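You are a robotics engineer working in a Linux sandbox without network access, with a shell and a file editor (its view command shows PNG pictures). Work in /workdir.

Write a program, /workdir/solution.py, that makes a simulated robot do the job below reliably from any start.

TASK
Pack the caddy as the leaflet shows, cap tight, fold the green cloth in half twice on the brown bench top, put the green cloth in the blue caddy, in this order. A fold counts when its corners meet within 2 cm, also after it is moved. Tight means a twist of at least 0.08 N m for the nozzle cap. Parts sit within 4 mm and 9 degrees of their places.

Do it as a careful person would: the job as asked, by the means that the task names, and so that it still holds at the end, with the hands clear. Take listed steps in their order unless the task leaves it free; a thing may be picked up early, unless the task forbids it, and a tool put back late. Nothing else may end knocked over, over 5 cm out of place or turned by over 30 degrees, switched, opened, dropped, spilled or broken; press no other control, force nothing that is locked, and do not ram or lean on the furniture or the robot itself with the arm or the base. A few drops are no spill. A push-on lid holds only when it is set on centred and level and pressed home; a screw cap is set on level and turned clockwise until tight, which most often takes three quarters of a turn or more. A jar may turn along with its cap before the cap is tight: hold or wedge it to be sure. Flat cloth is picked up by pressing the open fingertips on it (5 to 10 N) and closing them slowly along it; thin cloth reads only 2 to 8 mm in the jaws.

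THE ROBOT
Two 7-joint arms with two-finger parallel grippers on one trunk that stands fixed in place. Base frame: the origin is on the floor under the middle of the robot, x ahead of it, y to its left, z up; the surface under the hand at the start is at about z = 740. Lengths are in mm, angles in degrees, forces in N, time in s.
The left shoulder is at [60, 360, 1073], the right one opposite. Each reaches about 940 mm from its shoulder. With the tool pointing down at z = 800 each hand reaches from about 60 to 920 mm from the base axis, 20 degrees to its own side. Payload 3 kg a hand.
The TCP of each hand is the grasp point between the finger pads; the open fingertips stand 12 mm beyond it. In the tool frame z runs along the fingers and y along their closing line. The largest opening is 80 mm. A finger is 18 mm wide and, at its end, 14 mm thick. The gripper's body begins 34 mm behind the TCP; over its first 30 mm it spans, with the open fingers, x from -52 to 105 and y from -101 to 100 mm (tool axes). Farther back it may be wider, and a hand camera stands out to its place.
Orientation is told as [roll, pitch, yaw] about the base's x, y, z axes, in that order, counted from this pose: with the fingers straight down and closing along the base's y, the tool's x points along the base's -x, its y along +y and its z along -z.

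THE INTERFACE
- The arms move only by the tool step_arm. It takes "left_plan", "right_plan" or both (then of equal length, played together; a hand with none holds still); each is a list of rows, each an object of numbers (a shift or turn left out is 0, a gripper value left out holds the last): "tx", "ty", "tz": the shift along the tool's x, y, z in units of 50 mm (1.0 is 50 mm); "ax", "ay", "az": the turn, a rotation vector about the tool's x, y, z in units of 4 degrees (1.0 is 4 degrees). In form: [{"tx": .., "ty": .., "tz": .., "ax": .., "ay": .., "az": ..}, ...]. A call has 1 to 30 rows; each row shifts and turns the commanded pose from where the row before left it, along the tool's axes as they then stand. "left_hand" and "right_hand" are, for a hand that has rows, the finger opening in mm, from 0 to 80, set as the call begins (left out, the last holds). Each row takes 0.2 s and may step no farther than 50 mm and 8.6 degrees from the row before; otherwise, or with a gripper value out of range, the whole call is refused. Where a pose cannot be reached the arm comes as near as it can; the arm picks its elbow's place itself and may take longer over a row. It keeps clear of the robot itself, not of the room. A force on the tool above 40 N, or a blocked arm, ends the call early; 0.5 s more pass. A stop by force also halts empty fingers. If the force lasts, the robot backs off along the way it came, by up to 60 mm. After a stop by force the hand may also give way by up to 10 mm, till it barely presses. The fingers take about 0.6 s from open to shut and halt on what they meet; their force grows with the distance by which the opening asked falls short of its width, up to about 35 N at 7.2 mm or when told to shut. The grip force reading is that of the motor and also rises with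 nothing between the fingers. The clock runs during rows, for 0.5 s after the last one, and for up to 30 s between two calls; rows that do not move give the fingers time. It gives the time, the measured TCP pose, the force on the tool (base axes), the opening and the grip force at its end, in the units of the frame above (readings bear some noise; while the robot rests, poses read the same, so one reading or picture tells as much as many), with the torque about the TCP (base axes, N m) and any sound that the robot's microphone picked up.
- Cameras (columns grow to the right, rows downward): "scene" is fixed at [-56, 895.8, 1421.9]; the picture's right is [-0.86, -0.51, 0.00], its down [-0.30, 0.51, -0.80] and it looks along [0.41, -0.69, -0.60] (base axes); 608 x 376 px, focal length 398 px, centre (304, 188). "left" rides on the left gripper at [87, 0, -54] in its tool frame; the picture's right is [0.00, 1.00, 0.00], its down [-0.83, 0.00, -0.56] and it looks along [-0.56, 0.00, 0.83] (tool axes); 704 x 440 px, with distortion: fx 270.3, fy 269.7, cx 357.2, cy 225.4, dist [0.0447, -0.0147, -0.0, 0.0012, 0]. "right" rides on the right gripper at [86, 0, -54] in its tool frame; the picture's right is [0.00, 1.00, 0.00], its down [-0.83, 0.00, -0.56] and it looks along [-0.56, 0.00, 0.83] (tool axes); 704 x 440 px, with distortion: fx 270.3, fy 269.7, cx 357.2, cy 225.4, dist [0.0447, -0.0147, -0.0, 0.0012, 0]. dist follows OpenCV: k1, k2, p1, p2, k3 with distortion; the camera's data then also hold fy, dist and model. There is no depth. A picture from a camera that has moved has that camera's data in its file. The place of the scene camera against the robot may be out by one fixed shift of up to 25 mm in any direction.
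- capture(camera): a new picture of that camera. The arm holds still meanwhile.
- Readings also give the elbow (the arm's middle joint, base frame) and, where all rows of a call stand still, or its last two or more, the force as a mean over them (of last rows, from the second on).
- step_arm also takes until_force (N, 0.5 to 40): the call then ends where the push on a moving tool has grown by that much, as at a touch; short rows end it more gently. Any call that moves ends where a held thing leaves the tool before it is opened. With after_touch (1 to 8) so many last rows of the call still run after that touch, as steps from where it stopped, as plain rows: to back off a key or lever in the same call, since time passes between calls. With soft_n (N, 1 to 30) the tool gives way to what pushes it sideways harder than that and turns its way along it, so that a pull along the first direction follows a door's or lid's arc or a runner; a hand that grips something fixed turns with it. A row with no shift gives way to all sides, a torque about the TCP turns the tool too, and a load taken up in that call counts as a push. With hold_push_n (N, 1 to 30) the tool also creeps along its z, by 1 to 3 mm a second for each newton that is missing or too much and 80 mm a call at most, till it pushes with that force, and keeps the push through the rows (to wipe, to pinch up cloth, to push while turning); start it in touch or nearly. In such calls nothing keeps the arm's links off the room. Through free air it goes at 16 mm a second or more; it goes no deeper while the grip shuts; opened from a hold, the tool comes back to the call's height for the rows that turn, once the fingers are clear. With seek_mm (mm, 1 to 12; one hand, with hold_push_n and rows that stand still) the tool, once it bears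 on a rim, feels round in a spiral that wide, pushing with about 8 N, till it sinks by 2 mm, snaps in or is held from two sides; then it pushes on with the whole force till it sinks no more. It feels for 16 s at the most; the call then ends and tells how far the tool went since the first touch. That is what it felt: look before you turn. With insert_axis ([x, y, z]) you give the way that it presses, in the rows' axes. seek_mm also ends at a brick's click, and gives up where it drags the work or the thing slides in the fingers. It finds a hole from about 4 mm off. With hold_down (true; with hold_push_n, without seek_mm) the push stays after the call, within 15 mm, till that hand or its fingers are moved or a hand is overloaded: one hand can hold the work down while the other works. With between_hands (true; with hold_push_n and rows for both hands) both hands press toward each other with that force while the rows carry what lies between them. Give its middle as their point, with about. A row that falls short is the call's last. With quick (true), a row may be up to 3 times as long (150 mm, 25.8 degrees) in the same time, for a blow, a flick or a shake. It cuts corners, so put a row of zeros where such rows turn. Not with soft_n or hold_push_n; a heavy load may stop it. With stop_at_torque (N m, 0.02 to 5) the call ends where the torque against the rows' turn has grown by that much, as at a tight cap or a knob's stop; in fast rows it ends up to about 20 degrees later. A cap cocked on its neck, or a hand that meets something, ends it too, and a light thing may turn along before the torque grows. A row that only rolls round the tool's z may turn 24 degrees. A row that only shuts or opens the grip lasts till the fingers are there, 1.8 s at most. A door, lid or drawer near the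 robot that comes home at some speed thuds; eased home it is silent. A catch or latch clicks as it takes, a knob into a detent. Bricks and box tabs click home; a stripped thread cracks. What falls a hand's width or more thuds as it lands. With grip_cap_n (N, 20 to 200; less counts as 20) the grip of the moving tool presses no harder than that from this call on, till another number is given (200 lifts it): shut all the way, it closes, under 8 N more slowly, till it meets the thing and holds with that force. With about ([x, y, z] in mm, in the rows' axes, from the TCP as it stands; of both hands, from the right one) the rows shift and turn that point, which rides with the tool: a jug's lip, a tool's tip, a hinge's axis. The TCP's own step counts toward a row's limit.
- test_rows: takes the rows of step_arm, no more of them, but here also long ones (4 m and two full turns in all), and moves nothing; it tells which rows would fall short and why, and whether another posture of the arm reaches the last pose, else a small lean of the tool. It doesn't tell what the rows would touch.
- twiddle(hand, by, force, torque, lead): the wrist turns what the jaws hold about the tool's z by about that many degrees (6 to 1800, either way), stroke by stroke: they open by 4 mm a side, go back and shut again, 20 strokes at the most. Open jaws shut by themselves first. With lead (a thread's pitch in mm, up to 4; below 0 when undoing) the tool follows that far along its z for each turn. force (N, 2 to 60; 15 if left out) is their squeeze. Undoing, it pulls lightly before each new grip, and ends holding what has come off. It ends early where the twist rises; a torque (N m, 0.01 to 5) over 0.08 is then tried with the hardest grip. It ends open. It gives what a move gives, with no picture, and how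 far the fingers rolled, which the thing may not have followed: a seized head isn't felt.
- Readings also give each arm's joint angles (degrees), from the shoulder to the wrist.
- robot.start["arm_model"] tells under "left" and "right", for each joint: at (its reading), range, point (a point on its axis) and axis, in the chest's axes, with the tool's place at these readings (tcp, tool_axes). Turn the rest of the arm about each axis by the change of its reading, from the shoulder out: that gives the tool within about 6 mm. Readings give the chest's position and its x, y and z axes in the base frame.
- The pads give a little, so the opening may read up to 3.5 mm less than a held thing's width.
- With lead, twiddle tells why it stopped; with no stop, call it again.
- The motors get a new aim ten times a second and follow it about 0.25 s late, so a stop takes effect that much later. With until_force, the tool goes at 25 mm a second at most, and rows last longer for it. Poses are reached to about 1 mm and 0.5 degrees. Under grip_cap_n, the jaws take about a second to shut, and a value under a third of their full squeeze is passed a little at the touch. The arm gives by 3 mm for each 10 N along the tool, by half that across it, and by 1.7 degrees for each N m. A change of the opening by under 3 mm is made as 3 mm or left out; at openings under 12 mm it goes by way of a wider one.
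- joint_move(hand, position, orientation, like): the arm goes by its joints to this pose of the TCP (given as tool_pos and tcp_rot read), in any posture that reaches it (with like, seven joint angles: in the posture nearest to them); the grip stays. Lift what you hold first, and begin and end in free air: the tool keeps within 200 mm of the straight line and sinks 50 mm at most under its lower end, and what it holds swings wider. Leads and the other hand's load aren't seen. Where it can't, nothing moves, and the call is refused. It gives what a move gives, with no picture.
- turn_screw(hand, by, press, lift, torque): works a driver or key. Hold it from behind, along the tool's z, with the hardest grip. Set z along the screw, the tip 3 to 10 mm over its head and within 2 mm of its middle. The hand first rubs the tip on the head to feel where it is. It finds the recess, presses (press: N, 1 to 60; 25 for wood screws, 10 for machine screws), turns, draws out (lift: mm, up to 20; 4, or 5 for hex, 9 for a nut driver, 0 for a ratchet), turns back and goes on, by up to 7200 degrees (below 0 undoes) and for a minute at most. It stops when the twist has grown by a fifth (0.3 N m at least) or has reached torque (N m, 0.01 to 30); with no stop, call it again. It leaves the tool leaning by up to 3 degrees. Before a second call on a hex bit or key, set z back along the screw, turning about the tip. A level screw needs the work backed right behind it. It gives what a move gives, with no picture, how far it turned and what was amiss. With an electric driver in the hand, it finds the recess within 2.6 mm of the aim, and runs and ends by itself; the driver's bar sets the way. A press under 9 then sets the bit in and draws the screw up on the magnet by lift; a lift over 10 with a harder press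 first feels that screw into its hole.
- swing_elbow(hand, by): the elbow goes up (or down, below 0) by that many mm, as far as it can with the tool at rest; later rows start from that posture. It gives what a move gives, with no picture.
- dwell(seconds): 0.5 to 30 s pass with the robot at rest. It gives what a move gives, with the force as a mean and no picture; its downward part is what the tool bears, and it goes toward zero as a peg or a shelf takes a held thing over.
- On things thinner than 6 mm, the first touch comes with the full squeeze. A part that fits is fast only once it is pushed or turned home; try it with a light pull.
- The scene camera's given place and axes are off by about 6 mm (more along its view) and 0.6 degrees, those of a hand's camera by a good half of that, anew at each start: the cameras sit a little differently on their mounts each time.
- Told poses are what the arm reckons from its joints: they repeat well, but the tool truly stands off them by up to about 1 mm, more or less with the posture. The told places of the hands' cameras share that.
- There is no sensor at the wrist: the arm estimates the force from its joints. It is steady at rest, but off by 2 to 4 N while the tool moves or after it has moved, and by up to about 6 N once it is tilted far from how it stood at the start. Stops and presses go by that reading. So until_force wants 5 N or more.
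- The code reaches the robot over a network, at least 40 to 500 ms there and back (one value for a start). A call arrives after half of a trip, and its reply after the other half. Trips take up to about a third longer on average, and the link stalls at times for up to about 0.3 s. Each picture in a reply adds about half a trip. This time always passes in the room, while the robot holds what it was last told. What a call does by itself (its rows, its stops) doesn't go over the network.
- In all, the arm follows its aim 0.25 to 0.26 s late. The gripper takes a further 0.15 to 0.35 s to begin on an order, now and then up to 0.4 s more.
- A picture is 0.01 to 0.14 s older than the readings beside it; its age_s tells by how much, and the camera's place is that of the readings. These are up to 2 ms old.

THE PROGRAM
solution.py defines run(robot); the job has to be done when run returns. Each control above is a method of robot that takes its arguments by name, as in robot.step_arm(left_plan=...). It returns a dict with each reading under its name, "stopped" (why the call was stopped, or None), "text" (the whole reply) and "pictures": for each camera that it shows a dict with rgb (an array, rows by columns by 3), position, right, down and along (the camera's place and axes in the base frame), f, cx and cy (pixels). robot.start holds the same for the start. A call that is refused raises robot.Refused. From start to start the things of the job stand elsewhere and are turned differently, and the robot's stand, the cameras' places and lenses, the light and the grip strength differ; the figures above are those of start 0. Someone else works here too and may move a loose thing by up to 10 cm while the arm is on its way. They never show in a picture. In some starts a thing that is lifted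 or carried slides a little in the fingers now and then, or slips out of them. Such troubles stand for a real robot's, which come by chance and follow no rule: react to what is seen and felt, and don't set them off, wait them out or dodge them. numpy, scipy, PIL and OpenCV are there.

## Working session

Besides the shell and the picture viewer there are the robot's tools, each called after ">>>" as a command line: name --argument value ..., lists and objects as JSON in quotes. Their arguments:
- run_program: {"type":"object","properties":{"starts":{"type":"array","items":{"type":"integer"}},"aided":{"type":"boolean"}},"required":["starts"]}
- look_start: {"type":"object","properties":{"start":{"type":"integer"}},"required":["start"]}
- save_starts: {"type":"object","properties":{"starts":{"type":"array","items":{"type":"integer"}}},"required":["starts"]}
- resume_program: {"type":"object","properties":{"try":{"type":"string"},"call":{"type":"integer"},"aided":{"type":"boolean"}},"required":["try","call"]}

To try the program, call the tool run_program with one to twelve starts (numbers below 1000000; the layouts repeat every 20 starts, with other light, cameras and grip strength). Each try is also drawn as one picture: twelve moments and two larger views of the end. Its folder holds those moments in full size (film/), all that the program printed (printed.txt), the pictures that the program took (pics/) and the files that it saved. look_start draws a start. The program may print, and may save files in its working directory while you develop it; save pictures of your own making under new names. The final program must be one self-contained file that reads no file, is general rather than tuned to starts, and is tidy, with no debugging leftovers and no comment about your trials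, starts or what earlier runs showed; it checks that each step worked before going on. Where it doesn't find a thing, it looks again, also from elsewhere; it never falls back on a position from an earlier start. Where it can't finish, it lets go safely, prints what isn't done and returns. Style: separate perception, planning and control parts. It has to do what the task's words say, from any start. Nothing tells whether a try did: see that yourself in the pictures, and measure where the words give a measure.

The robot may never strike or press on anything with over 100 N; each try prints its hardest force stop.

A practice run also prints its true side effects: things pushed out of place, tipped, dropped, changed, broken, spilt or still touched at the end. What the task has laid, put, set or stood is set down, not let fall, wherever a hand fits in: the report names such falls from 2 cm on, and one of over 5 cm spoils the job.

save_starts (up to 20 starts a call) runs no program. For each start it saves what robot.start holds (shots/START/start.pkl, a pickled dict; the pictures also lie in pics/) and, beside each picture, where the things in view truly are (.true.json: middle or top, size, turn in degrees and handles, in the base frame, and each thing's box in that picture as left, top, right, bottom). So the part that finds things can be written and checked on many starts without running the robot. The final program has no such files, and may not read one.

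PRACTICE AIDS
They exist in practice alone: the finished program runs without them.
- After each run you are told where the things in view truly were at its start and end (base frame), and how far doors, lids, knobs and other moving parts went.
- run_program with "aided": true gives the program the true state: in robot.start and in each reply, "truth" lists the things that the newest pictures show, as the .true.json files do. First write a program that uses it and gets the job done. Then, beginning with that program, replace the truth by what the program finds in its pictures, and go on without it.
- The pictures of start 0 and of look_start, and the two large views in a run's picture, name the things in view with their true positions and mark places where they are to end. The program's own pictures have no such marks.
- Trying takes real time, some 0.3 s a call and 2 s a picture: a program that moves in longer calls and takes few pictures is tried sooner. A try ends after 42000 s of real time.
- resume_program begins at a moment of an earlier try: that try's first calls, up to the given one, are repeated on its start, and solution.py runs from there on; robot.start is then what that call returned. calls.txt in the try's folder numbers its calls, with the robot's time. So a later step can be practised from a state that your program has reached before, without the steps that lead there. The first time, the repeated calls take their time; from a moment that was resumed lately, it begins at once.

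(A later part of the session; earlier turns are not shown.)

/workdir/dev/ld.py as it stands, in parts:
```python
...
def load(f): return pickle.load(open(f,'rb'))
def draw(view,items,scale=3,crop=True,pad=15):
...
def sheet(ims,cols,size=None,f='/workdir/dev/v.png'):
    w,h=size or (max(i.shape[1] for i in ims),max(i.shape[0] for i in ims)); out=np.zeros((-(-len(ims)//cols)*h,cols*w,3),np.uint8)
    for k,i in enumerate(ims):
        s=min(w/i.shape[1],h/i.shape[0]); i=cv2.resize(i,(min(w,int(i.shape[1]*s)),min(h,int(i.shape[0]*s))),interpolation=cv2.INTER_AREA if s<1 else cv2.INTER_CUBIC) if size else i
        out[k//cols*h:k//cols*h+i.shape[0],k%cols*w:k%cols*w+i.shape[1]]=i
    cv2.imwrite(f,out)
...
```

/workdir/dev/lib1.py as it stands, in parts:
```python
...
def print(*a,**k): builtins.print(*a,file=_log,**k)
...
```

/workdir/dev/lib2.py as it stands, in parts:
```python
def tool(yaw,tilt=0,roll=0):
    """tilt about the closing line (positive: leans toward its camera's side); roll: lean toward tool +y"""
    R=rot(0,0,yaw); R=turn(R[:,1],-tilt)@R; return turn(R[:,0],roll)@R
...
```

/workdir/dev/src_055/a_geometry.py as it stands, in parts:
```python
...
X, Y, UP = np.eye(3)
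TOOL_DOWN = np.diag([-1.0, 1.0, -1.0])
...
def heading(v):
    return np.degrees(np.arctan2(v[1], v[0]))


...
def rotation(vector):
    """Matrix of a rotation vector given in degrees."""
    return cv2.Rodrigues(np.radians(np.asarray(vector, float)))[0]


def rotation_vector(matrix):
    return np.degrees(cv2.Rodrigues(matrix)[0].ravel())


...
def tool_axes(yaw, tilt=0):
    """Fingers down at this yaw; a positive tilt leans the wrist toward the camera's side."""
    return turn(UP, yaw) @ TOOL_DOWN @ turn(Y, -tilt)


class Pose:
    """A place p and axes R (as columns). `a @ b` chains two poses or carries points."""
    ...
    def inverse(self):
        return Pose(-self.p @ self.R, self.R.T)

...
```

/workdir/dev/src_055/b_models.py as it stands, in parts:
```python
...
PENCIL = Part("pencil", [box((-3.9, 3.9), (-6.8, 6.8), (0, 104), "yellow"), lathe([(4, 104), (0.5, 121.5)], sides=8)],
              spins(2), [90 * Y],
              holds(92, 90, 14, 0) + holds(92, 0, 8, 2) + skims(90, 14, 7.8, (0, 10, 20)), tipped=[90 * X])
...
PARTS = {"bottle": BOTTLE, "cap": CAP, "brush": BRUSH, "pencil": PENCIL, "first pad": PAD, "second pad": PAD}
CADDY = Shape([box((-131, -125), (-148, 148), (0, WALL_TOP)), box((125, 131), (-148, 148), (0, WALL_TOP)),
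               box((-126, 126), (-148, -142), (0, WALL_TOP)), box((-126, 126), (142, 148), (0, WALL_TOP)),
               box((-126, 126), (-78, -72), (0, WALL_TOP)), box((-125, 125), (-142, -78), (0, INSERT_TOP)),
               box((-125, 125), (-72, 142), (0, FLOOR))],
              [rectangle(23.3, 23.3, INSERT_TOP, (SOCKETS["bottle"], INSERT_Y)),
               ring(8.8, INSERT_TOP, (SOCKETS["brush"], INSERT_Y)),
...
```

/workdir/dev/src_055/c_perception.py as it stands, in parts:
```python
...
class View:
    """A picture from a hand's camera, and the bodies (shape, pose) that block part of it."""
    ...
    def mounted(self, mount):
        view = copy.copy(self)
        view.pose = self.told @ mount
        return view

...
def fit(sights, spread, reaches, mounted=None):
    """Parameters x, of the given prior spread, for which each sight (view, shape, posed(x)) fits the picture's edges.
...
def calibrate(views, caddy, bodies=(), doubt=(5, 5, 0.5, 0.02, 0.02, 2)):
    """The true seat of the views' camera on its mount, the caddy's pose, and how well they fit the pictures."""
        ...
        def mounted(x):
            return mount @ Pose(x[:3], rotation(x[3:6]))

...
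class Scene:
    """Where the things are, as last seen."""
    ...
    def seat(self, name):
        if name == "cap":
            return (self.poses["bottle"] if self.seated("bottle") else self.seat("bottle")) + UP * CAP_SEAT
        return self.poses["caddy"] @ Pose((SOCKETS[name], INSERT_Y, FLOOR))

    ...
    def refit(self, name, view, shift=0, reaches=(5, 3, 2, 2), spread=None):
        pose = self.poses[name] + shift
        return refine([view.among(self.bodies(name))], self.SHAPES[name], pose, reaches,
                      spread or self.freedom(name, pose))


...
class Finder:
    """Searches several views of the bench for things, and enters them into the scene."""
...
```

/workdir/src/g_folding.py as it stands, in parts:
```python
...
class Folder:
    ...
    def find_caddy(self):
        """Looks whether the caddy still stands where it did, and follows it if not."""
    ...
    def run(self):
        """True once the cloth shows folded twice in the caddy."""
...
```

```bash
cd /workdir; for s in 800 809 814 816; do echo == $s; cat runs/057_start$s/printed.txt; grep capture runs/057_start$s/calls.txt | awk '{printf "%s ",$1}'; echo; ls runs/057_start$s/pics/*right.png | sed 's/.*\///;s/_right.png//' | tr '\n' ' '; echo; done; head -5 runs/057_start800/calls.txt; cat dev/mont.py
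```

```text
== 800
Packing: the fingers did not close on the cap
Packing: the hand finds no way to take the cap
Packing: the hand finds no way to take the cap
Packing: the hand finds no way to take the cap
Packing: the fingers did not close on the cap
Packing: the fingers did not close on the cap
Packing: the hand finds no way to take the cap
Packing: the hand finds no way to take the cap
Not done: packing the caddy (cap, brush, pencil, first pad, second pad), folding the cloth, stowing it.
4 6 8 10 12 15 17 23 25 31 37 39 50 52 54 56 58 61 63 65 67 69 72 74 76 78 80 83 85 89 91 93 96 98 107 109 111 113 115 118 120 129 131 133 135 137 140 142 144 146 148 
000 005 007 010 012 015 019 022 029 032 040 048 050 064 066 068 071 073 077 079 081 084 086 090 092 094 097 099 103 105 109 112 114 118 120 130 132 134 136 138 142 144 154 156 158 160 162 166 168 170 172 174 
== 809
Packing: the fingers did not close on the cap
Packing: the fingers did not close on the cap
Packing: the fingers did not close on the cap
Packing: the fingers did not close on the cap
Packing: the fingers did not close on the cap
Packing: the fingers did not close on the brush
Packing: the brush is not to be seen
Packing: the brush is not to be seen
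Not done: packing the caddy (brush, pencil, first pad, second pad), folding the cloth, stowing it.
4 6 8 10 12 15 17 23 29 34 36 42 44 50 55 57 67 69 71 73 75 78 80 89 91 93 95 97 101 103 114 116 118 120 122 125 127 136 138 140 142 144 147 149 158 160 162 164 166 169 171 177 183 188 190 196 198 204 209 215 220 222 231 233 235 237 239 241 243 245 247 250 252 254 256 258 260 262 264 266 
000 005 008 010 013 015 019 021 030 037 044 046 054 056 063 070 072 084 086 088 091 093 097 099 109 112 114 116 118 123 125 137 140 142 144 146 150 152 162 164 166 168 170 174 176 185 188 190 192 194 198 200 206 212 218 220 226 228 235 240 247 252 254 264 266 268 270 272 274 276 278 281 284 287 289 291 293 295 297 299 301 
== 814
Packing: the pencil does not go in
Packing: the pencil does not show in its seat
Packing: the hand met something on its way to the pencil
Packing: the hand finds no way to take the pencil
Packing: the hand finds no way to take the pencil
Packing: the pencil does not show in its seat
Packing: the pencil is not to be seen
Packing: the pencil is not to be seen
Not done: packing the caddy (pencil, first pad, second pad), folding the cloth, stowing it.
4 6 8 10 12 15 17 23 25 31 36 38 44 46 52 57 63 68 70 76 78 84 89 91 97 99 159 167 172 174 176 178 180 184 186 192 198 204 206 212 214 224 231 233 235 237 239 242 244 251 253 255 257 259 262 264 266 268 270 273 275 277 279 281 284 286 292 298 304 306 312 314 321 328 330 332 334 336 338 340 342 344 347 349 351 353 355 357 359 361 363 
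000 005 007 009 012 014 018 020 028 030 037 044 046 055 057 065 071 078 084 086 093 095 102 108 110 116 119 185 195 200 202 204 206 209 214 216 222 229 235 237 244 246 257 264 266 268 271 273 276 278 286 288 290 292 294 297 299 301 304 306 309 311 313 315 317 321 323 329 335 342 344 350 352 360 367 369 371 373 375 378 380 382 384 387 389 391 393 395 398 400 402 404 
== 816
Packing: the cap does not show in its seat
Packing: the hand finds no way to take the cap
Packing: the hand finds no way to take the cap
Packing: the hand finds no way to take the cap
Packing: the hand finds no way to take the cap
Packing: the hand finds no way to take the cap
Packing: the hand finds no way to take the cap
Packing: the hand finds no way to take the cap
Not done: packing the caddy (cap, brush, pencil, first pad, second pad), folding the cloth, stowing it.
4 6 8 10 12 15 17 23 25 31 36 38 44 46 52 57 59 61 63 67 70 72 74 76 78 81 83 85 87 89 92 94 98 100 102 105 107 109 111 113 116 118 120 122 124 127 129 131 133 137 
000 005 007 009 012 014 018 020 028 030 038 044 046 054 056 064 070 073 075 078 082 086 088 090 093 095 099 101 103 106 108 112 114 118 121 123 127 129 131 133 135 139 141 143 145 147 151 153 155 157 161 
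1 2.7 s step_arm
2 3.7 s step_arm
3 5.6 s step_arm
4 5.9 s capture
5 8.2 s step_arm
import sys,cv2,numpy as np,glob,os
# mont.py dir cols scale names...
d=sys.argv[1]
if d=='last': d=sorted(glob.glob('/workdir/runs/*'))[-1]
elif not os.path.isdir(d): d=glob.glob('/workdir/runs/%s*'%d)[0]
cols=int(sys.argv[2]); sc=float(sys.argv[3]); ims=[]
for n in sys.argv[4:]:
    fs=sorted(glob.glob(os.path.join(d,n+'.png')))
    for f in fs:
        im=cv2.imread(f)
        if im.shape[:2]==(440,704): im=im[::-1,::-1]
        im=cv2.resize(im,(int(704*sc),int(440*sc)),interpolation=cv2.INTER_AREA)
        cv2.putText(im,os.path.basename(f)[:-4],(4,16),0,0.55,(0,255,255),2); ims.append(im)
while len(ims)%cols: ims.append(np.zeros_like(ims[0]))
cv2.imwrite('/workdir/dev/v.png',np.vstack([np.hstack(ims[i:i+cols]) for i in range(0,len(ims),cols)]))
```

```bash
cd /workdir; cat > dev/t36.py <<'E'
# t36.py OUT cols RUN_startN:NNN ... : crops (about the fingers) of a final build's pictures
import sys,cv2,numpy as np
out,cols=sys.argv[1],int(sys.argv[2]); ims=[]
for a in sys.argv[3:]:
    r,ks=a.split(':')
    for k in ks.split(','):
        im=cv2.imread('/workdir/runs/%s/pics/%03d_right.png'%(r,int(k)))[60:400,160:560]
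        im=cv2.resize(im,None,fx=1.2,fy=1.2,interpolation=cv2.INTER_CUBIC); cv2.putText(im,r[-3:]+':'+k,(4,18),0,0.6,(0,255,255),2); ims.append(im)
while len(ims)%cols: ims.append(np.zeros_like(ims[0]))
cv2.imwrite('/workdir/dev/%s.png'%out,np.vstack([np.hstack(ims[i:i+cols]) for i in range(0,len(ims),cols)]))
E
python3 dev/t36.py v 4 057_start800:48,50,66,71 057_start809:44,46,70,72,109,112,114,116; python3 dev/t36.py v1 4 057_start816:38,44,46,54,56,64,70,73 057_start814:108,110,116,119
```

```text
(no output)
```

View /workdir/dev/v.png

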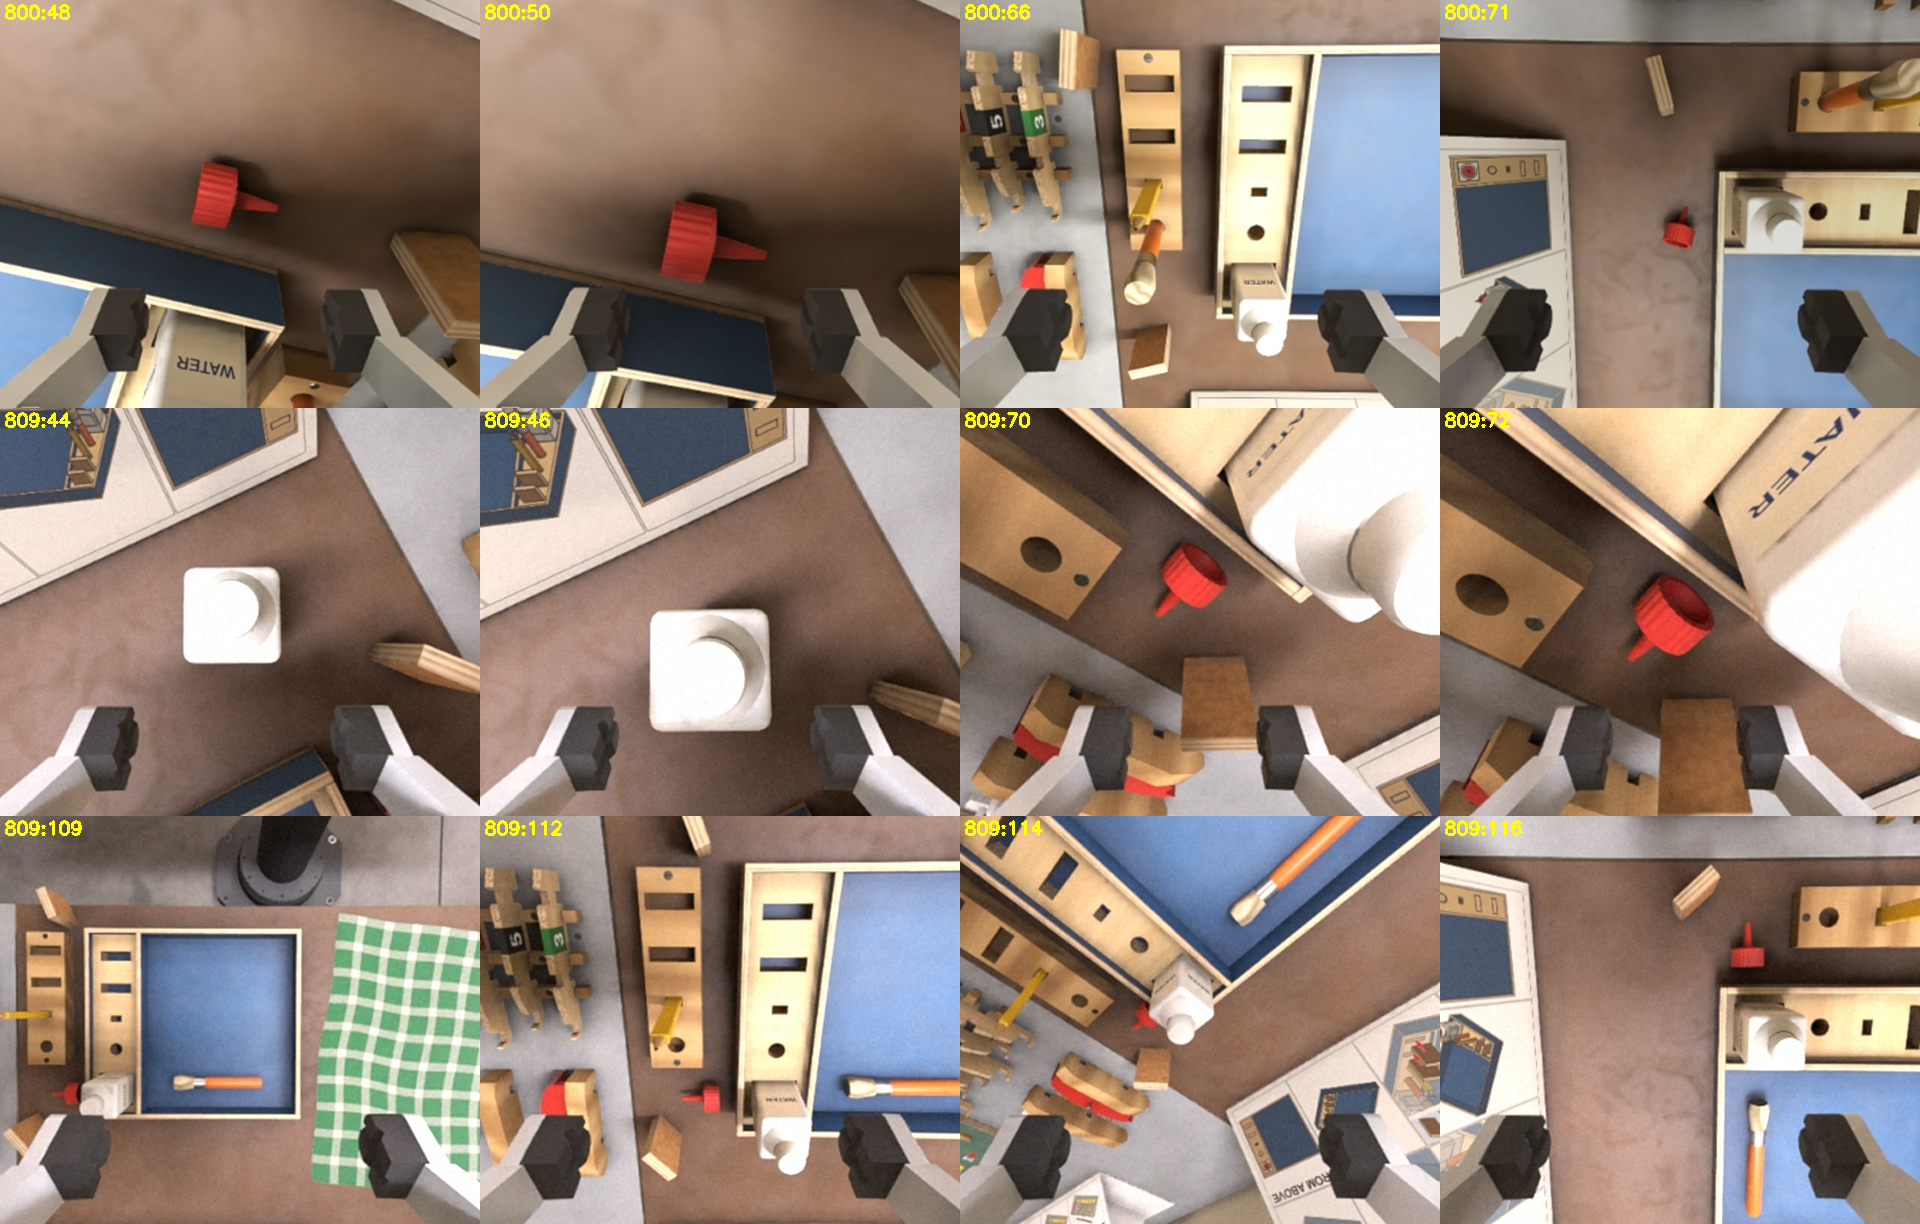

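View /workdir/dev/v1.png

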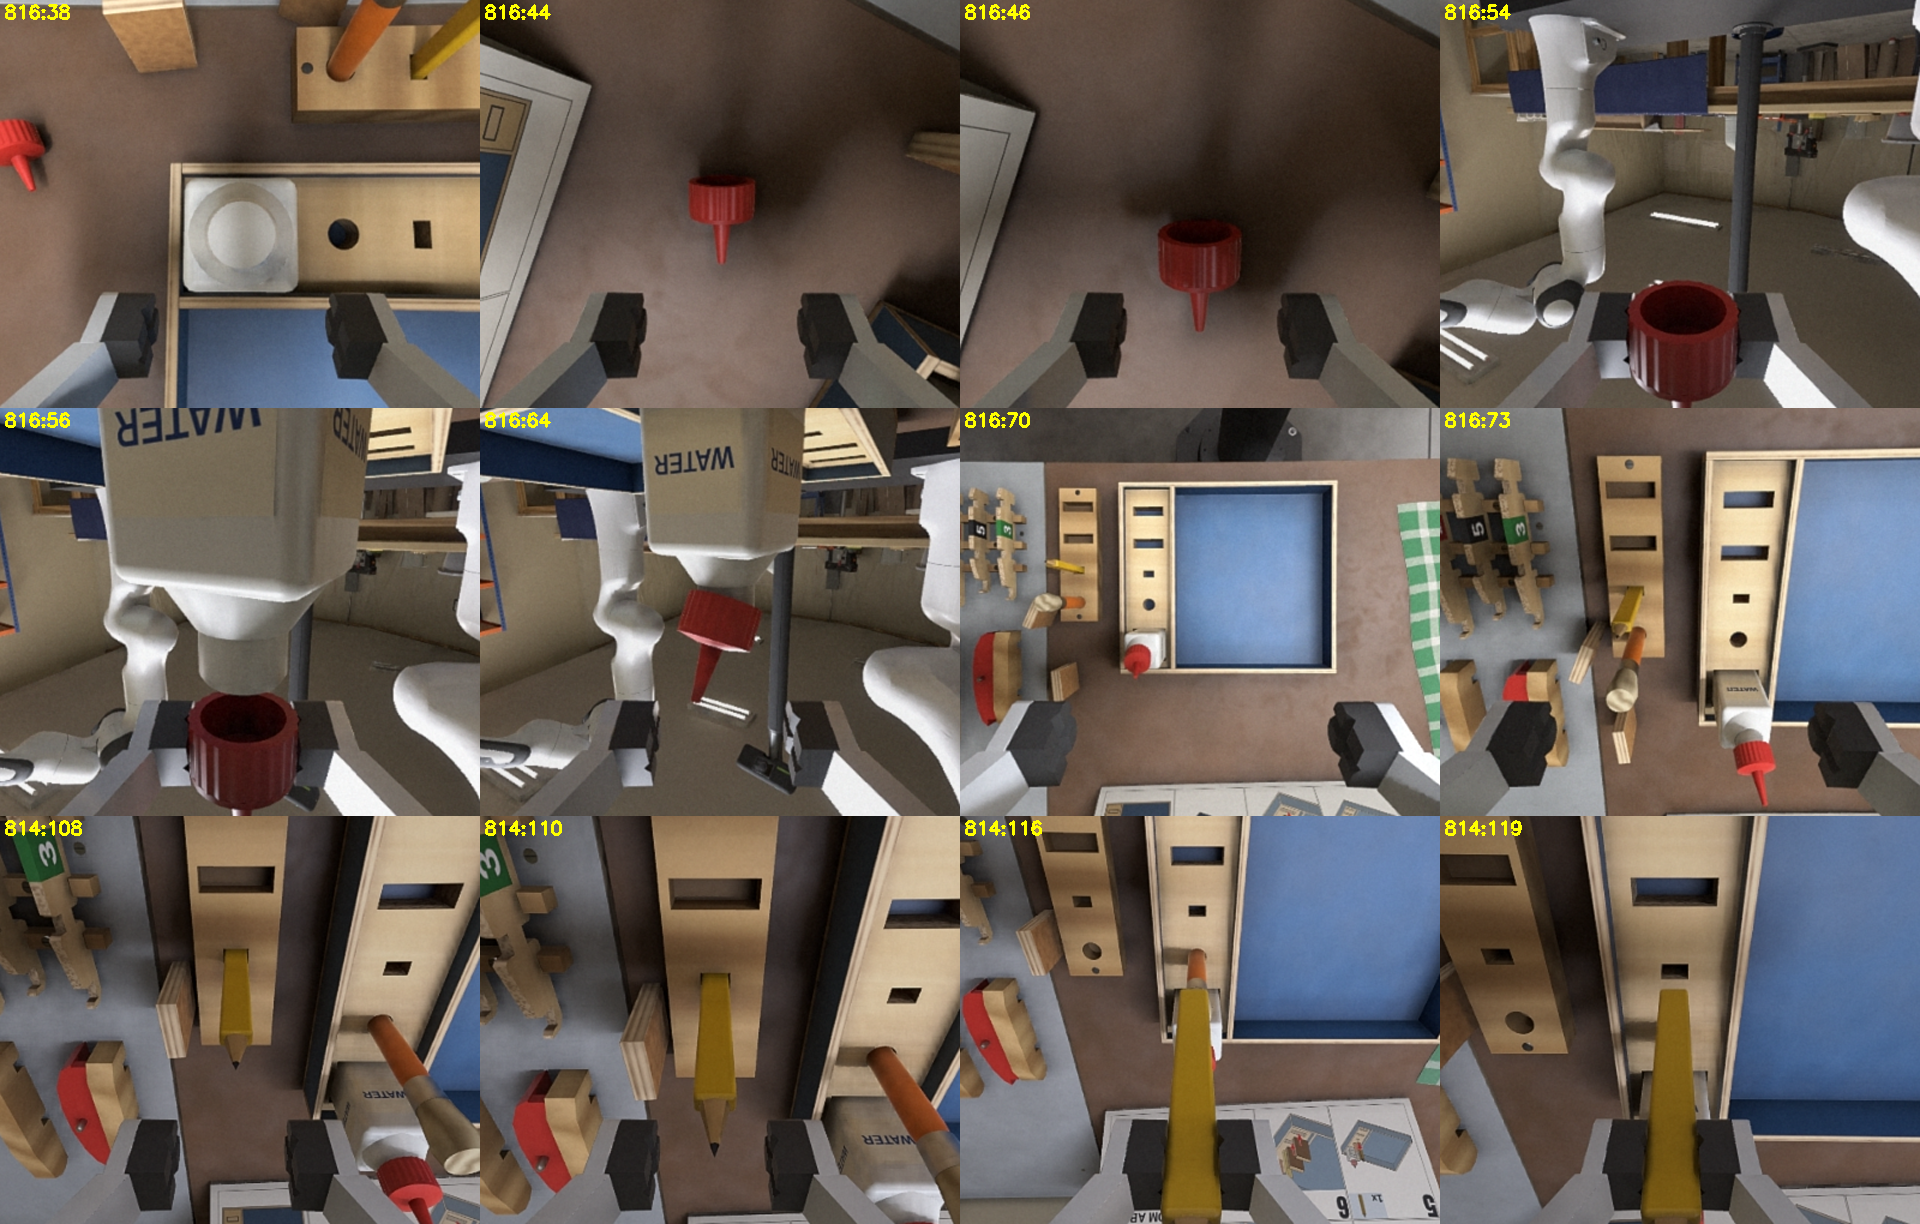

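>>> save_starts --starts '[800,809,814,816]'

```text
shots/800: start.pkl, pics/000_scene.true.json, pics/000_right.true.json, pics/000_left.true.json
shots/809: start.pkl, pics/000_scene.true.json, pics/000_right.true.json, pics/000_left.true.json
shots/814: start.pkl, pics/000_scene.true.json, pics/000_right.true.json, pics/000_left.true.json
shots/816: start.pkl, pics/000_scene.true.json, pics/000_right.true.json, pics/000_left.true.json
```

```bash
cd /workdir; cat runs/057_start814/pics/119_right.json | head -c 900; echo; cat dev/t31.py; python3 dev/t36.py v 4 057_start814:185,195,200,202,209,214,216,222,229,235,237,244,246,257,264,266
```

```text
{"position": [527.2, -270.1, 940.0], "right": [0.0001, 1.0, 0.0], "down": [0.8275, -0.0002, 0.5614], "along": [0.5614, -0.0, -0.8275], "f": 270.3, "cx": 357.2, "cy": 225.4, "fy": 269.7, "dist": [0.0447, -0.0147, -0.0, 0.0012, 0], "model": "radial", "age_s": 0.026}
exec(open('/workdir/dev/ld.py').read())
import re
TN={'bottle':'square bottle','cap':'nozzle cap','brush':'round brush','pencil':'flat pencil','first pad':'clamp pad','second pad':'clamp pad'}
_e=Finder.enter; Q={}
def ent(s,name,pose,q,least): Q[name]=q; return _e(s,name,pose,q,least)
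Finder.enter=ent
for a in sys.argv[1:]:
  for run in sorted(glob.glob('runs/'+a.split(':')[0])):
    L=open(run+'/log.txt').read().split('\n')
    k0=[int(re.search(r'pic v(\d+)',l).group(1)) for l in L if 'survey>overview>look_from>look' in l]
    for k in ([int(a.split(':')[1])] if ':' in a else list(dict.fromkeys(k0[:2]+k0[-1:]))):
        t=time.time()
        try: ds=[rec(f'{run}/v{j:03d}.pkl') for j in range(k,k+5)]
        except Exception: continue
        if not all('survey' in d['where'] for d in ds) or any('overview' in d['where'] for d in ds[1:]): continue
        views=[d['view'] for d in ds]; c,q0=find_caddy(views[0]); m,caddy,q=calibrate(views,c); views=[v.mounted(m) for v in views]
        sc=Scene(); sc.poses['caddy']=caddy; F=Finder(sc,views); out=[]; tr=[x for d in ds for x in d['truth'] or []]
        for name in ['rack','leaflet',*PARTS]:
            ok=F.part(name) if name in PARTS else F.fixture(name)
            if not ok: out.append('%s MISSING %.2f'%(name,Q[name])); continue
            e=min([norm(sc.poses[name]@PARTS[name].middle-x['centre']) for x in tr if x['name']==TN[name] and 'centre' in x],default=-1) if name in PARTS else 0
            out.append('%s %.2f'%(name[:3],Q[name])+(' ERR%.1f'%e if e>2.5 else ''))
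        print(run[5:],k,'%.2f'%q,' | '.join(out),'%.0fs'%(time.time()-t),flush=True)
```

View /workdir/dev/v.png

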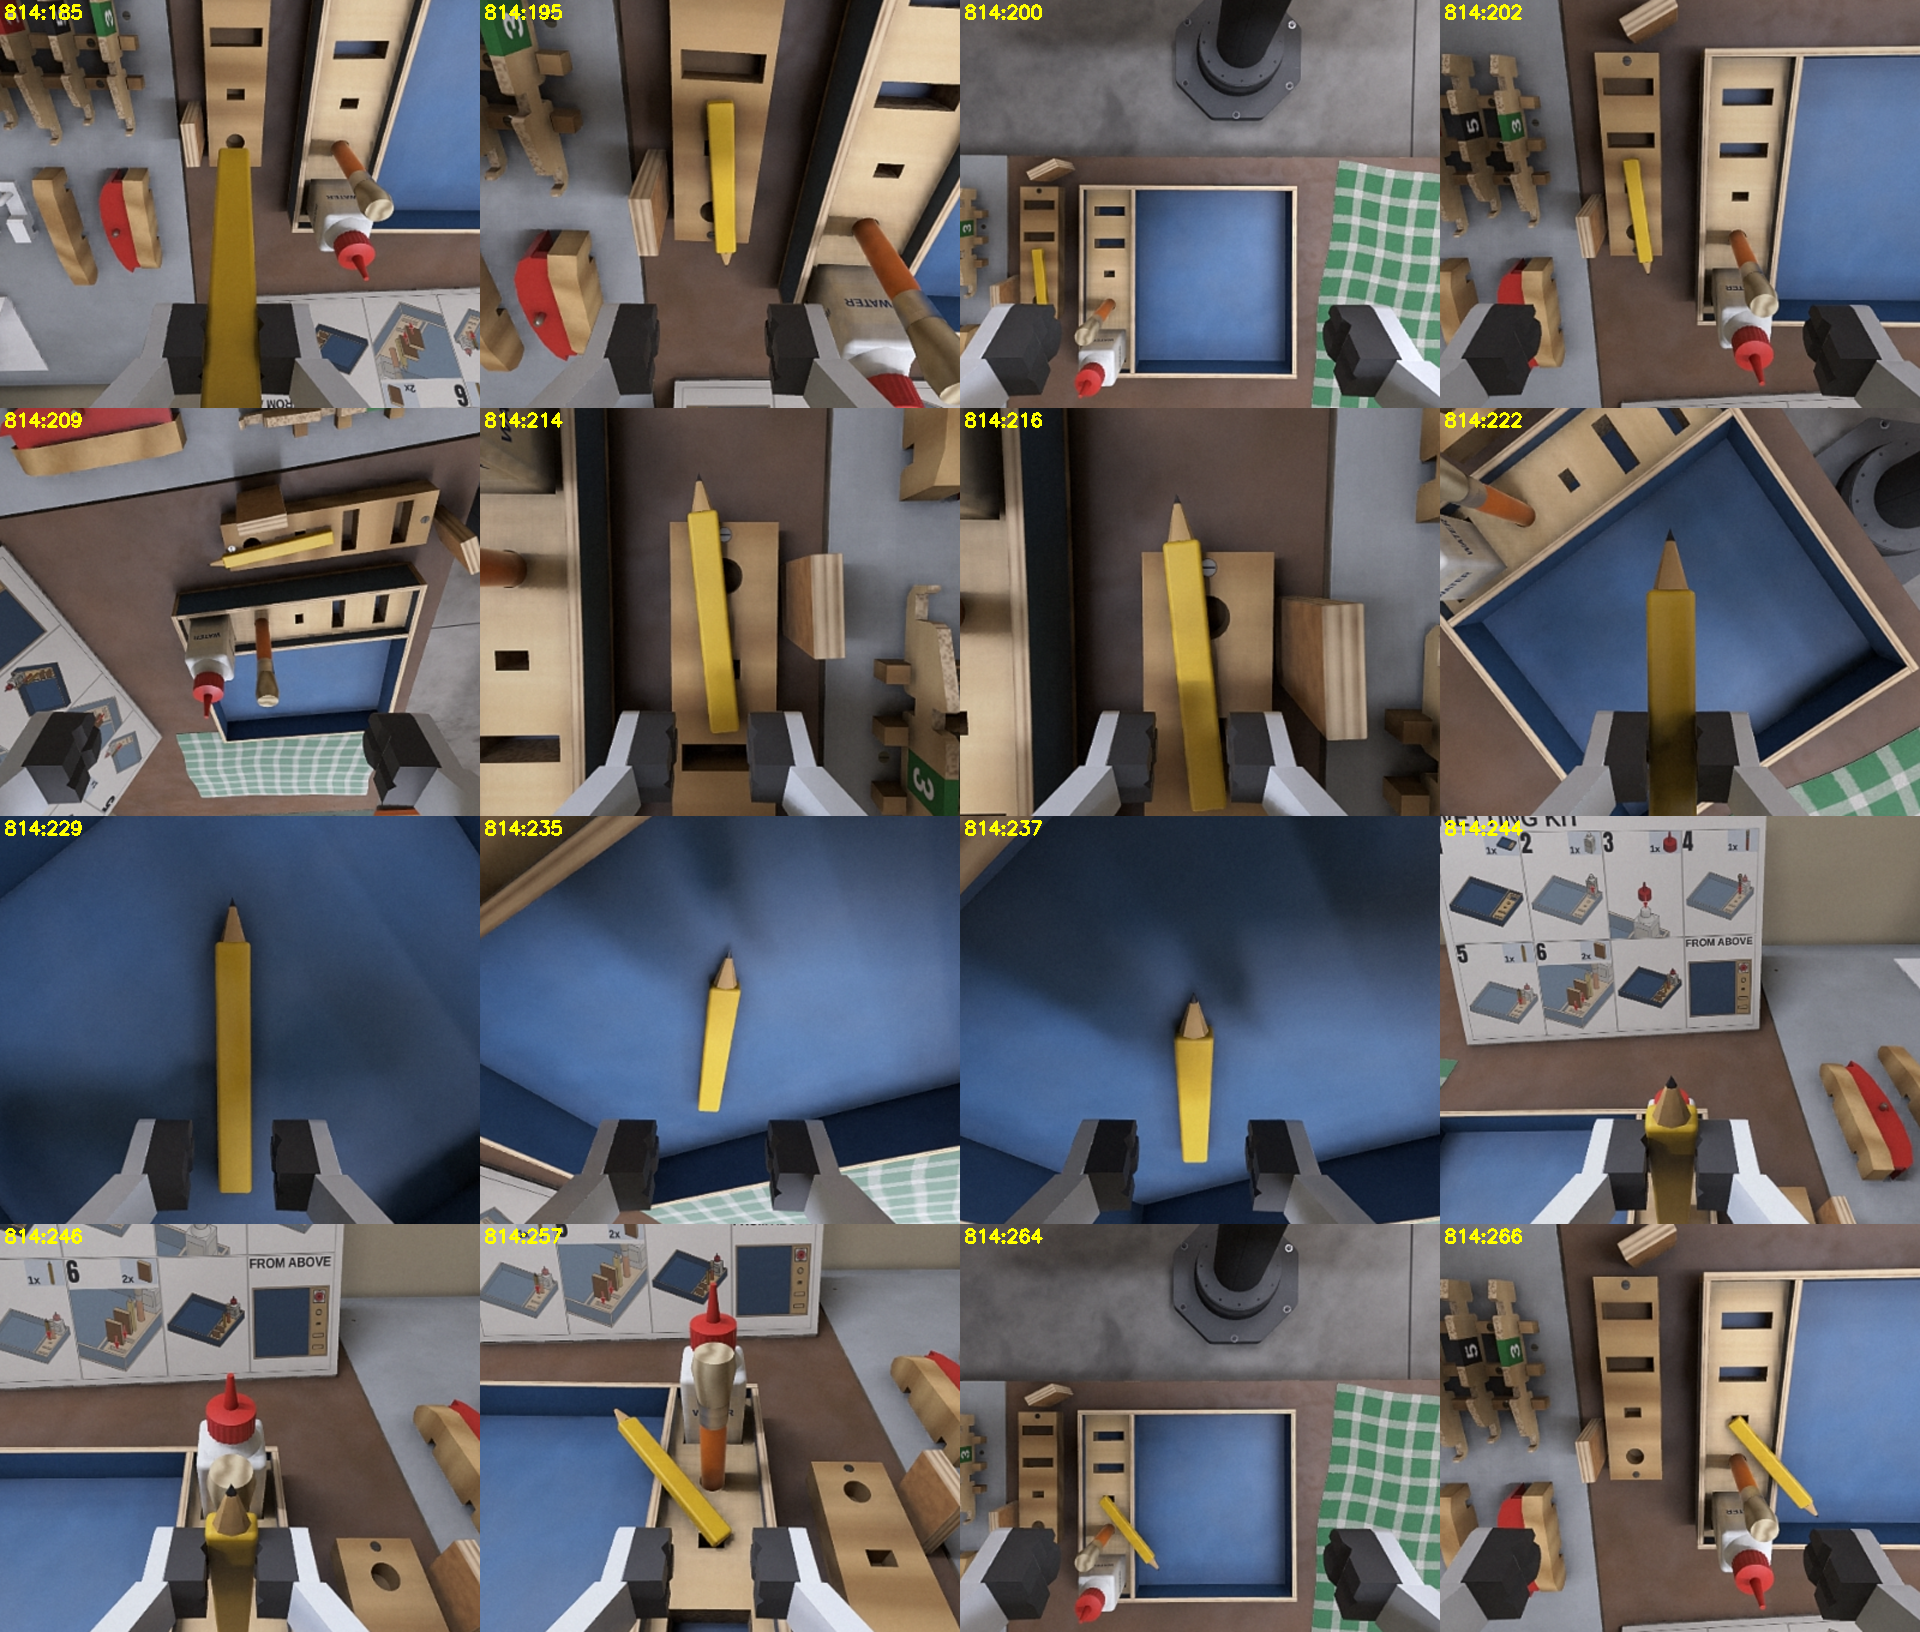

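```bash
cd /workdir; cat >> dev/ld.py <<'E'
import json
def fview(run,k,mount=None,opening=80):
    "View of a final build's picture"
    st=load('/workdir/shots/%s/start.pkl'%run.split('start')[1]); P=lambda p:Pose(p['position'],np.array([p[j] for j in('right','down','along')]).T)
    t0=Pose(st['right_tool_pos'],Rotation.from_euler('xyz',st['right_tcp_rot'],degrees=True).as_matrix()@TOOL_DOWN); rel=P(st['pictures']['right']).inverse()@t0
    f='/workdir/runs/%s/pics/%03d_right'%(run,k); p=json.load(open(f+'.json')); p['rgb']=cv2.imread(f+'.png')[...,::-1]
    return View(p,mount or Pose(),P(p)@rel,opening)
def fsurvey(run,ks,names=('rack','leaflet',*PARTS),sc=None):
    views=[fview(run,k) for k in ks]; c,q0=find_caddy(views[0]); m,caddy,q=calibrate(views,c); views=[v.mounted(m) for v in views]
    sc=sc or Scene(); sc.poses['caddy']=caddy; F=Finder(sc,views)
    for n in names: (F.part if n in PARTS else F.fixture)(n)
    return sc,m,views,F
def ps(T): return '%s/%s'%(np.round(T.p,1),np.round([heading(T.R[:,0]) if T.R[2,2]>.7 else heading(T.R[:,2]),np.degrees(np.arccos(np.clip(T.R[2,2],-1,1)))],1)) if T is not None else 'None'
E
cat > /tmp/a.py <<'E'
exec(open('/workdir/dev/ld.py').read())
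R='057_start814'
sc,m,views,F=fsurvey(R,[5,7,9,12,14],('rack','pencil'))
print(m.p,rotation_vector(m.R),{k:ps(v) for k,v in sc.poses.items()})
ims=[]
for k in (108,110):
    v=fview(R,k,m,32); p,q=sc.refit('pencil',v); print(k,ps(v.tool),ps(p),q); p,q=sc.refit('pencil',v,spread=(2,2,.3,3,3,1)); print('  free',ps(p),rotation_vector(p.R@sc.poses['pencil'].R.T),q)
for k in (116,119,185,244,246):
    v=fview(R,k,m,13); p,q=sc.refit('caddy',v); print(k,ps(v.tool),v.tool.R[:,2],'caddy',ps(p),q,'seat',ps(sc.seat('pencil')))
    if k<200:
        g=Pose(UP*92,tool_axes(0,0)); 
        for sp in ((.01,.01,.01,.01,.01,.01),(1,.5,.1,.5,5,.5),(1,.5,5,.5,5,.5)):
            held=lambda x:v.tool@Pose(x[:3],rotation(x[3:]))@g.inverse()
            x,q=fit([(v,PENCIL.shape,held)],sp,(9,6,4,3,2)); print('   ',x,q,ps(held(x)))
        ims.append(draw(v,[(PENCIL.shape,held(x*0)),(CADDY,p)],2,False)[150:800,400:1000])
sheet(ims,3)
E
OMP_NUM_THREADS=1 python3 /tmp/a.py; sed -n 97,112p runs/057_start814/calls.txt | tr '\n' ';'; echo; sed -n 156,168p runs/057_start814/calls.txt | tr '\n' ';'; echo;  sed -n 212,226p runs/057_start814/calls.txt | tr '\n' ';'; grep -A32 "== TAKE pencil" runs/058_start814/log.txt | cut -c1-200
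```

```text
[1.51 1.17 5.02] [ 0.51  0.1  -0.22] {'caddy': '[ 619.5 -160.2  738.8]/[0.1 0. ]', 'rack': '[ 587.6 -370.6  739.7]/[0.2 0.1]', 'pencil': '[ 606.9 -370.3  744.7]/[0.2 0.1]'}
108 [ 607.2 -370.5  906.3]/[171.8 180. ] [ 607.8 -369.7  744.7]/[0.2 0.1] 0.6939370429856856
  free [ 607.1 -370.3  744.7]/[0.2 0.8] [-0.42  0.55  0.05] 0.7002365478259334
110 [ 607.7 -370.1  871.3]/[169.5 180. ] [ 606.9 -369.5  744.7]/[0.2 0.1] 0.6927585434468019
  free [ 607.  -369.9  744.7]/[0.2 0.3] [-0.33 -0.18  0.06] 0.714068989985587
116 [ 613.1 -271.6 1006.6]/[129.6 179.8] [-0.  0. -1.] caddy [ 619.3 -160.   738.8]/[0.1 0. ] 0.7679618467857373 seat [ 613.  -270.2  744.8]/[0.1 0. ]
    [ 0. -0.  0.  0. -0. -0.] 0.7288878496086989 [ 613.  -271.5  914.6]/[0.  0.2]
    [ 0.07  0.1   0.    0.17 -0.05  0.01] 0.7514439569990371 [ 613.  -271.7  914.6]/[0.  0.3]
    [-0.01  0.09  0.04  0.17 -0.02  0.01] 0.7517688902596645 [ 613.  -271.7  914.6]/[0.  0.3]
119 [ 613.8 -269.6  887.4]/[122.3 179.8] [-0.  0. -1.] caddy [ 619.6 -159.5  738.9]/[0.1 0.1] 0.7079137265045626 seat [ 613.  -270.2  744.8]/[0.1 0. ]
    [ 0. -0.  0.  0. -0. -0.] 0.7544052408491415 [ 613.7 -269.5  795.4]/[0.1 0.2]
    [ 0.4  -0.02  0.    0.09 -0.26 -0.01] 0.799434228569013 [ 613.7 -269.7  795.4]/[0.1 0.3]
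    [ 0.22 -0.02  0.12  0.09 -0.18 -0.01] 0.8013161960197192 [ 613.8 -269.7  795.3]/[0.1 0.3]
185 [ 606.7 -371.9 1006.4]/[113.3 180. ] [-0.    0.01 -1.  ] caddy [ 619.2 -159.9  738.6]/[0.1 0.1] 0.783983362164014 seat [ 613.  -270.2  744.8]/[0.1 0. ]
    [ 0.  0. -0. -0.  0.  0.] 0.17302616516229163 [ 606.5 -371.2  914.3]/[0.5 0. ]
    [ 0.4   0.3  -0.    0.26  8.74 -0.01] 0.5714653025703701 [ 592.1 -371.5  915.5]/[0.5 8.9]
    [ 0.8   0.1  -3.02  0.02  9.44  0.  ] 0.6894938195284795 [ 590.6 -371.3  918.7]/[0.5 9.6]
244 [ 601.  -270.6 1006.9]/[ -0.6 100.1] [ 0.98 -0.01 -0.18] caddy [ 618.6 -161.2  738.8]/[0.2 0. ] 0.555217828821918 seat [ 613.  -270.2  744.8]/[0.1 0. ]
246 [ 600.7 -271.1  894. ]/[ -0.3 100.3] [ 0.98 -0.   -0.18] caddy [ 618.3 -160.4  738.4]/[0.2 0.1] 0.5349516891731895 seat [ 613.  -270.2  744.8]/[0.1 0. ]
97 238.0 s capture;98 240.5 s step_arm;99 240.6 s capture;100 242.1 s step_arm;101 244.1 s step_arm;102 261.3 s step_arm;103 262.5 s step_arm;104 264.3 s step_arm;105 265.4 s step_arm;106 267.7 s step_arm;107 268.9 s step_arm;108 271.3 s step_arm;109 272.5 s step_arm;110 274.7 s step_arm;111 276.1 s step_arm;112 278.5 s step_arm;
156 359.1 s step_arm;157 360.7 s step_arm;158 361.9 s step_arm;159 362.0 s capture;160 363.9 s step_arm;161 365.2 s step_arm;162 368.1 s step_arm;163 385.3 s step_arm;164 386.7 s step_arm;165 388.3 s step_arm;166 389.7 s step_arm;167 389.8 s capture;168 390.6 s step_arm;
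212 479.7 s capture;213 481.4 s step_arm;214 481.5 s capture;215 482.8 s step_arm;216 485.8 s step_arm;217 502.7 s step_arm;218 503.9 s step_arm;219 505.3 s step_arm;220 507.7 s step_arm;221 509.1 s step_arm;222 510.5 s step_arm;223 511.9 s step_arm;224 512.0 s capture;225 513.2 s step_arm;226 515.5 s step_arm;== TAKE pencil
   #105 step_ t261(770) enter  r [579.9, -368.3, 1050.0] [0.2, 0.5, 0.2] F[0.7, -0.3, -0.1] w25.2 q[-6, -3, 5, 125, 0, 58, -2] 
   #106 step_ t263(772) take  r [607.6, -367.9, 906.4] [0.2, 0.5, 0.1] F[-0.4, -2.3, 0.3] w32.2 q[-5, 14, 5, 127, -1, 40, 0] 
      T pencil [607.0, -370.0, 806.0] yaw -90.0 tilt 0
   #107 pic v028 step>insert>take>sight>look
refit pencil [ 607.2 -369.6  745. ]/[0.1 0.2] q0.68 err [ 0.5  0.4 -0.3] true [607.0, -370.0, 806.0] yaw -90.0 tilt 0 [0.0s]
refit pencil [ 607.2 -369.6  745. ]/[0.1 0.2] q0.67 err [ 0.4  0.4 -0.3] true [607.0, -370.0, 806.0] yaw -90.0 tilt 0 [0.0s]
   #108 step_ t265(777) take {'until_force': 12} r [608.2, -368.7, 871.1] [0.2, 0.6, 0.1] F[0.8, -2.1, 1.8] w32.2 q[-5, 18, 4, 127, -2, 35, 0] 
      T pencil [607.0, -370.0, 806.0] yaw -90.0 tilt 0
   #109 pic v029 step>insert>take>sight>look
refit pencil [ 607.4 -369.5  745. ]/[0.1 0.2] q0.71 err [ 0.6  0.6 -0.2] true [607.0, -370.0, 806.0] yaw -90.0 tilt 0 [0.0s]
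refit pencil [ 607.4 -369.5  745. ]/[0.1 0.2] q0.70 err [ 0.6  0.6 -0.2] true [607.0, -370.0, 806.0] yaw -90.0 tilt 0 [0.0s]
   #110 step_ t267(782) take {'until_force': 12} r [607.8, -368.5, 838.1] [-0.2, 0.2, 0.1] F[1.9, -0.4, 2.8] w32.2 q[-7, 22, 6, 128, -4, 31, 2] 
      T pencil [607.0, -370.0, 806.0] yaw -90.0 tilt 0
   #111 step_ t269(786) grip  r [607.8, -368.5, 838.0] [-0.2, 0.2, 0.1] F[1.9, -0.4, 2.8] w13.9 q[-7, 22, 6, 128, -4, 31, 2] 
      T pencil [607.0, -369.0, 806.0] yaw -90.0 tilt 0
   #112 step_ t271(790) take  r [607.6, -368.9, 867.7] [-0.2, 0.2, 0.1] F[1.8, -0.8, -0.7] w13.9 q[-7, 18, 6, 128, -4, 34, 2] 
      T pencil [607.0, -369.0, 836.0] yaw -90.0 tilt 0
   #113 step_ t273(795) take  r [607.7, -368.9, 996.4] [-0.2, 0.1, 0.1] F[0.8, -1.0, -1.3] w13.9 q[-7, 5, 7, 124, -1, 51, 0] 
      T pencil [607.0, -369.0, 964.0] yaw -90.0 tilt 0
   #114 step_ t274(798) bring  r [613.4, -269.5, 1006.5] [0.0, 0.2, 0.0] F[1.9, -2.9, 0.6] w13.9 q[-2, 6, 11, 120, -2, 53, 10] 
      T pencil [613.0, -270.0, 975.0] yaw -90.0 tilt 0
   #115 pic v030 step>insert>aim_at>bring>watch_grasp>look
refine_grasp d [0. 0. 0.] err [0.3 0.5 0.3] true [613.0, -270.0, 975.0] yaw -90.0 tilt 0 [0.1s]
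refit caddy [ 619.4 -160.2  739. ]/[-0.   0.1] q0.87 err [-0.6 -0.2 -1. ] true [620.0, -160.0, 761.0] yaw -90.0 tilt 0 [0.0s]
   #116 step_ t276(806) aim_at  r [613.8, -269.2, 886.9] [0.1, 0.2, 0.0] F[2.2, -2.2, 0.7] w13.9 q[0, 18, 10, 125, -5, 38, 13] 
      T pencil [613.0, -270.0, 855.0] yaw -90.0 tilt 0
   #117 pic v031 step>insert>aim_at>watch_grasp>look
refine_grasp d [0. 0. 0.] err [ 0.7 -0.1  1.7] true [613.0, -269.0, 854.0] yaw -90.0 tilt 0 [0.1s]
refit caddy [ 619.8 -159.8  738.8]/[0.  0.1] q0.86 err [-0.2  0.2 -1.2] true [620.0, -160.0, 761.0] yaw -90.0 tilt 0 [0.0s]
   #118 step_ t277(811) push_in  r [613.2, -269.0, 865.8] [-0.3, 0.0, 0.0] F[1.3, -0.7, 0.1] w13.9 q[0, 20, 9, 125, -6, 35, 14] 
      T pencil [613.0, -270.0, 834.0] yaw -90.0 tilt 0
   #119 step_ t280(822) push_in {'until_force': 6} r [612.8, -269.5, 853.3] [0.1, -0.1, 0.0] F[0.1, -1.2, 1.1] w13.9 q[0, 22, 9, 125, -6, 33, 13] 
```

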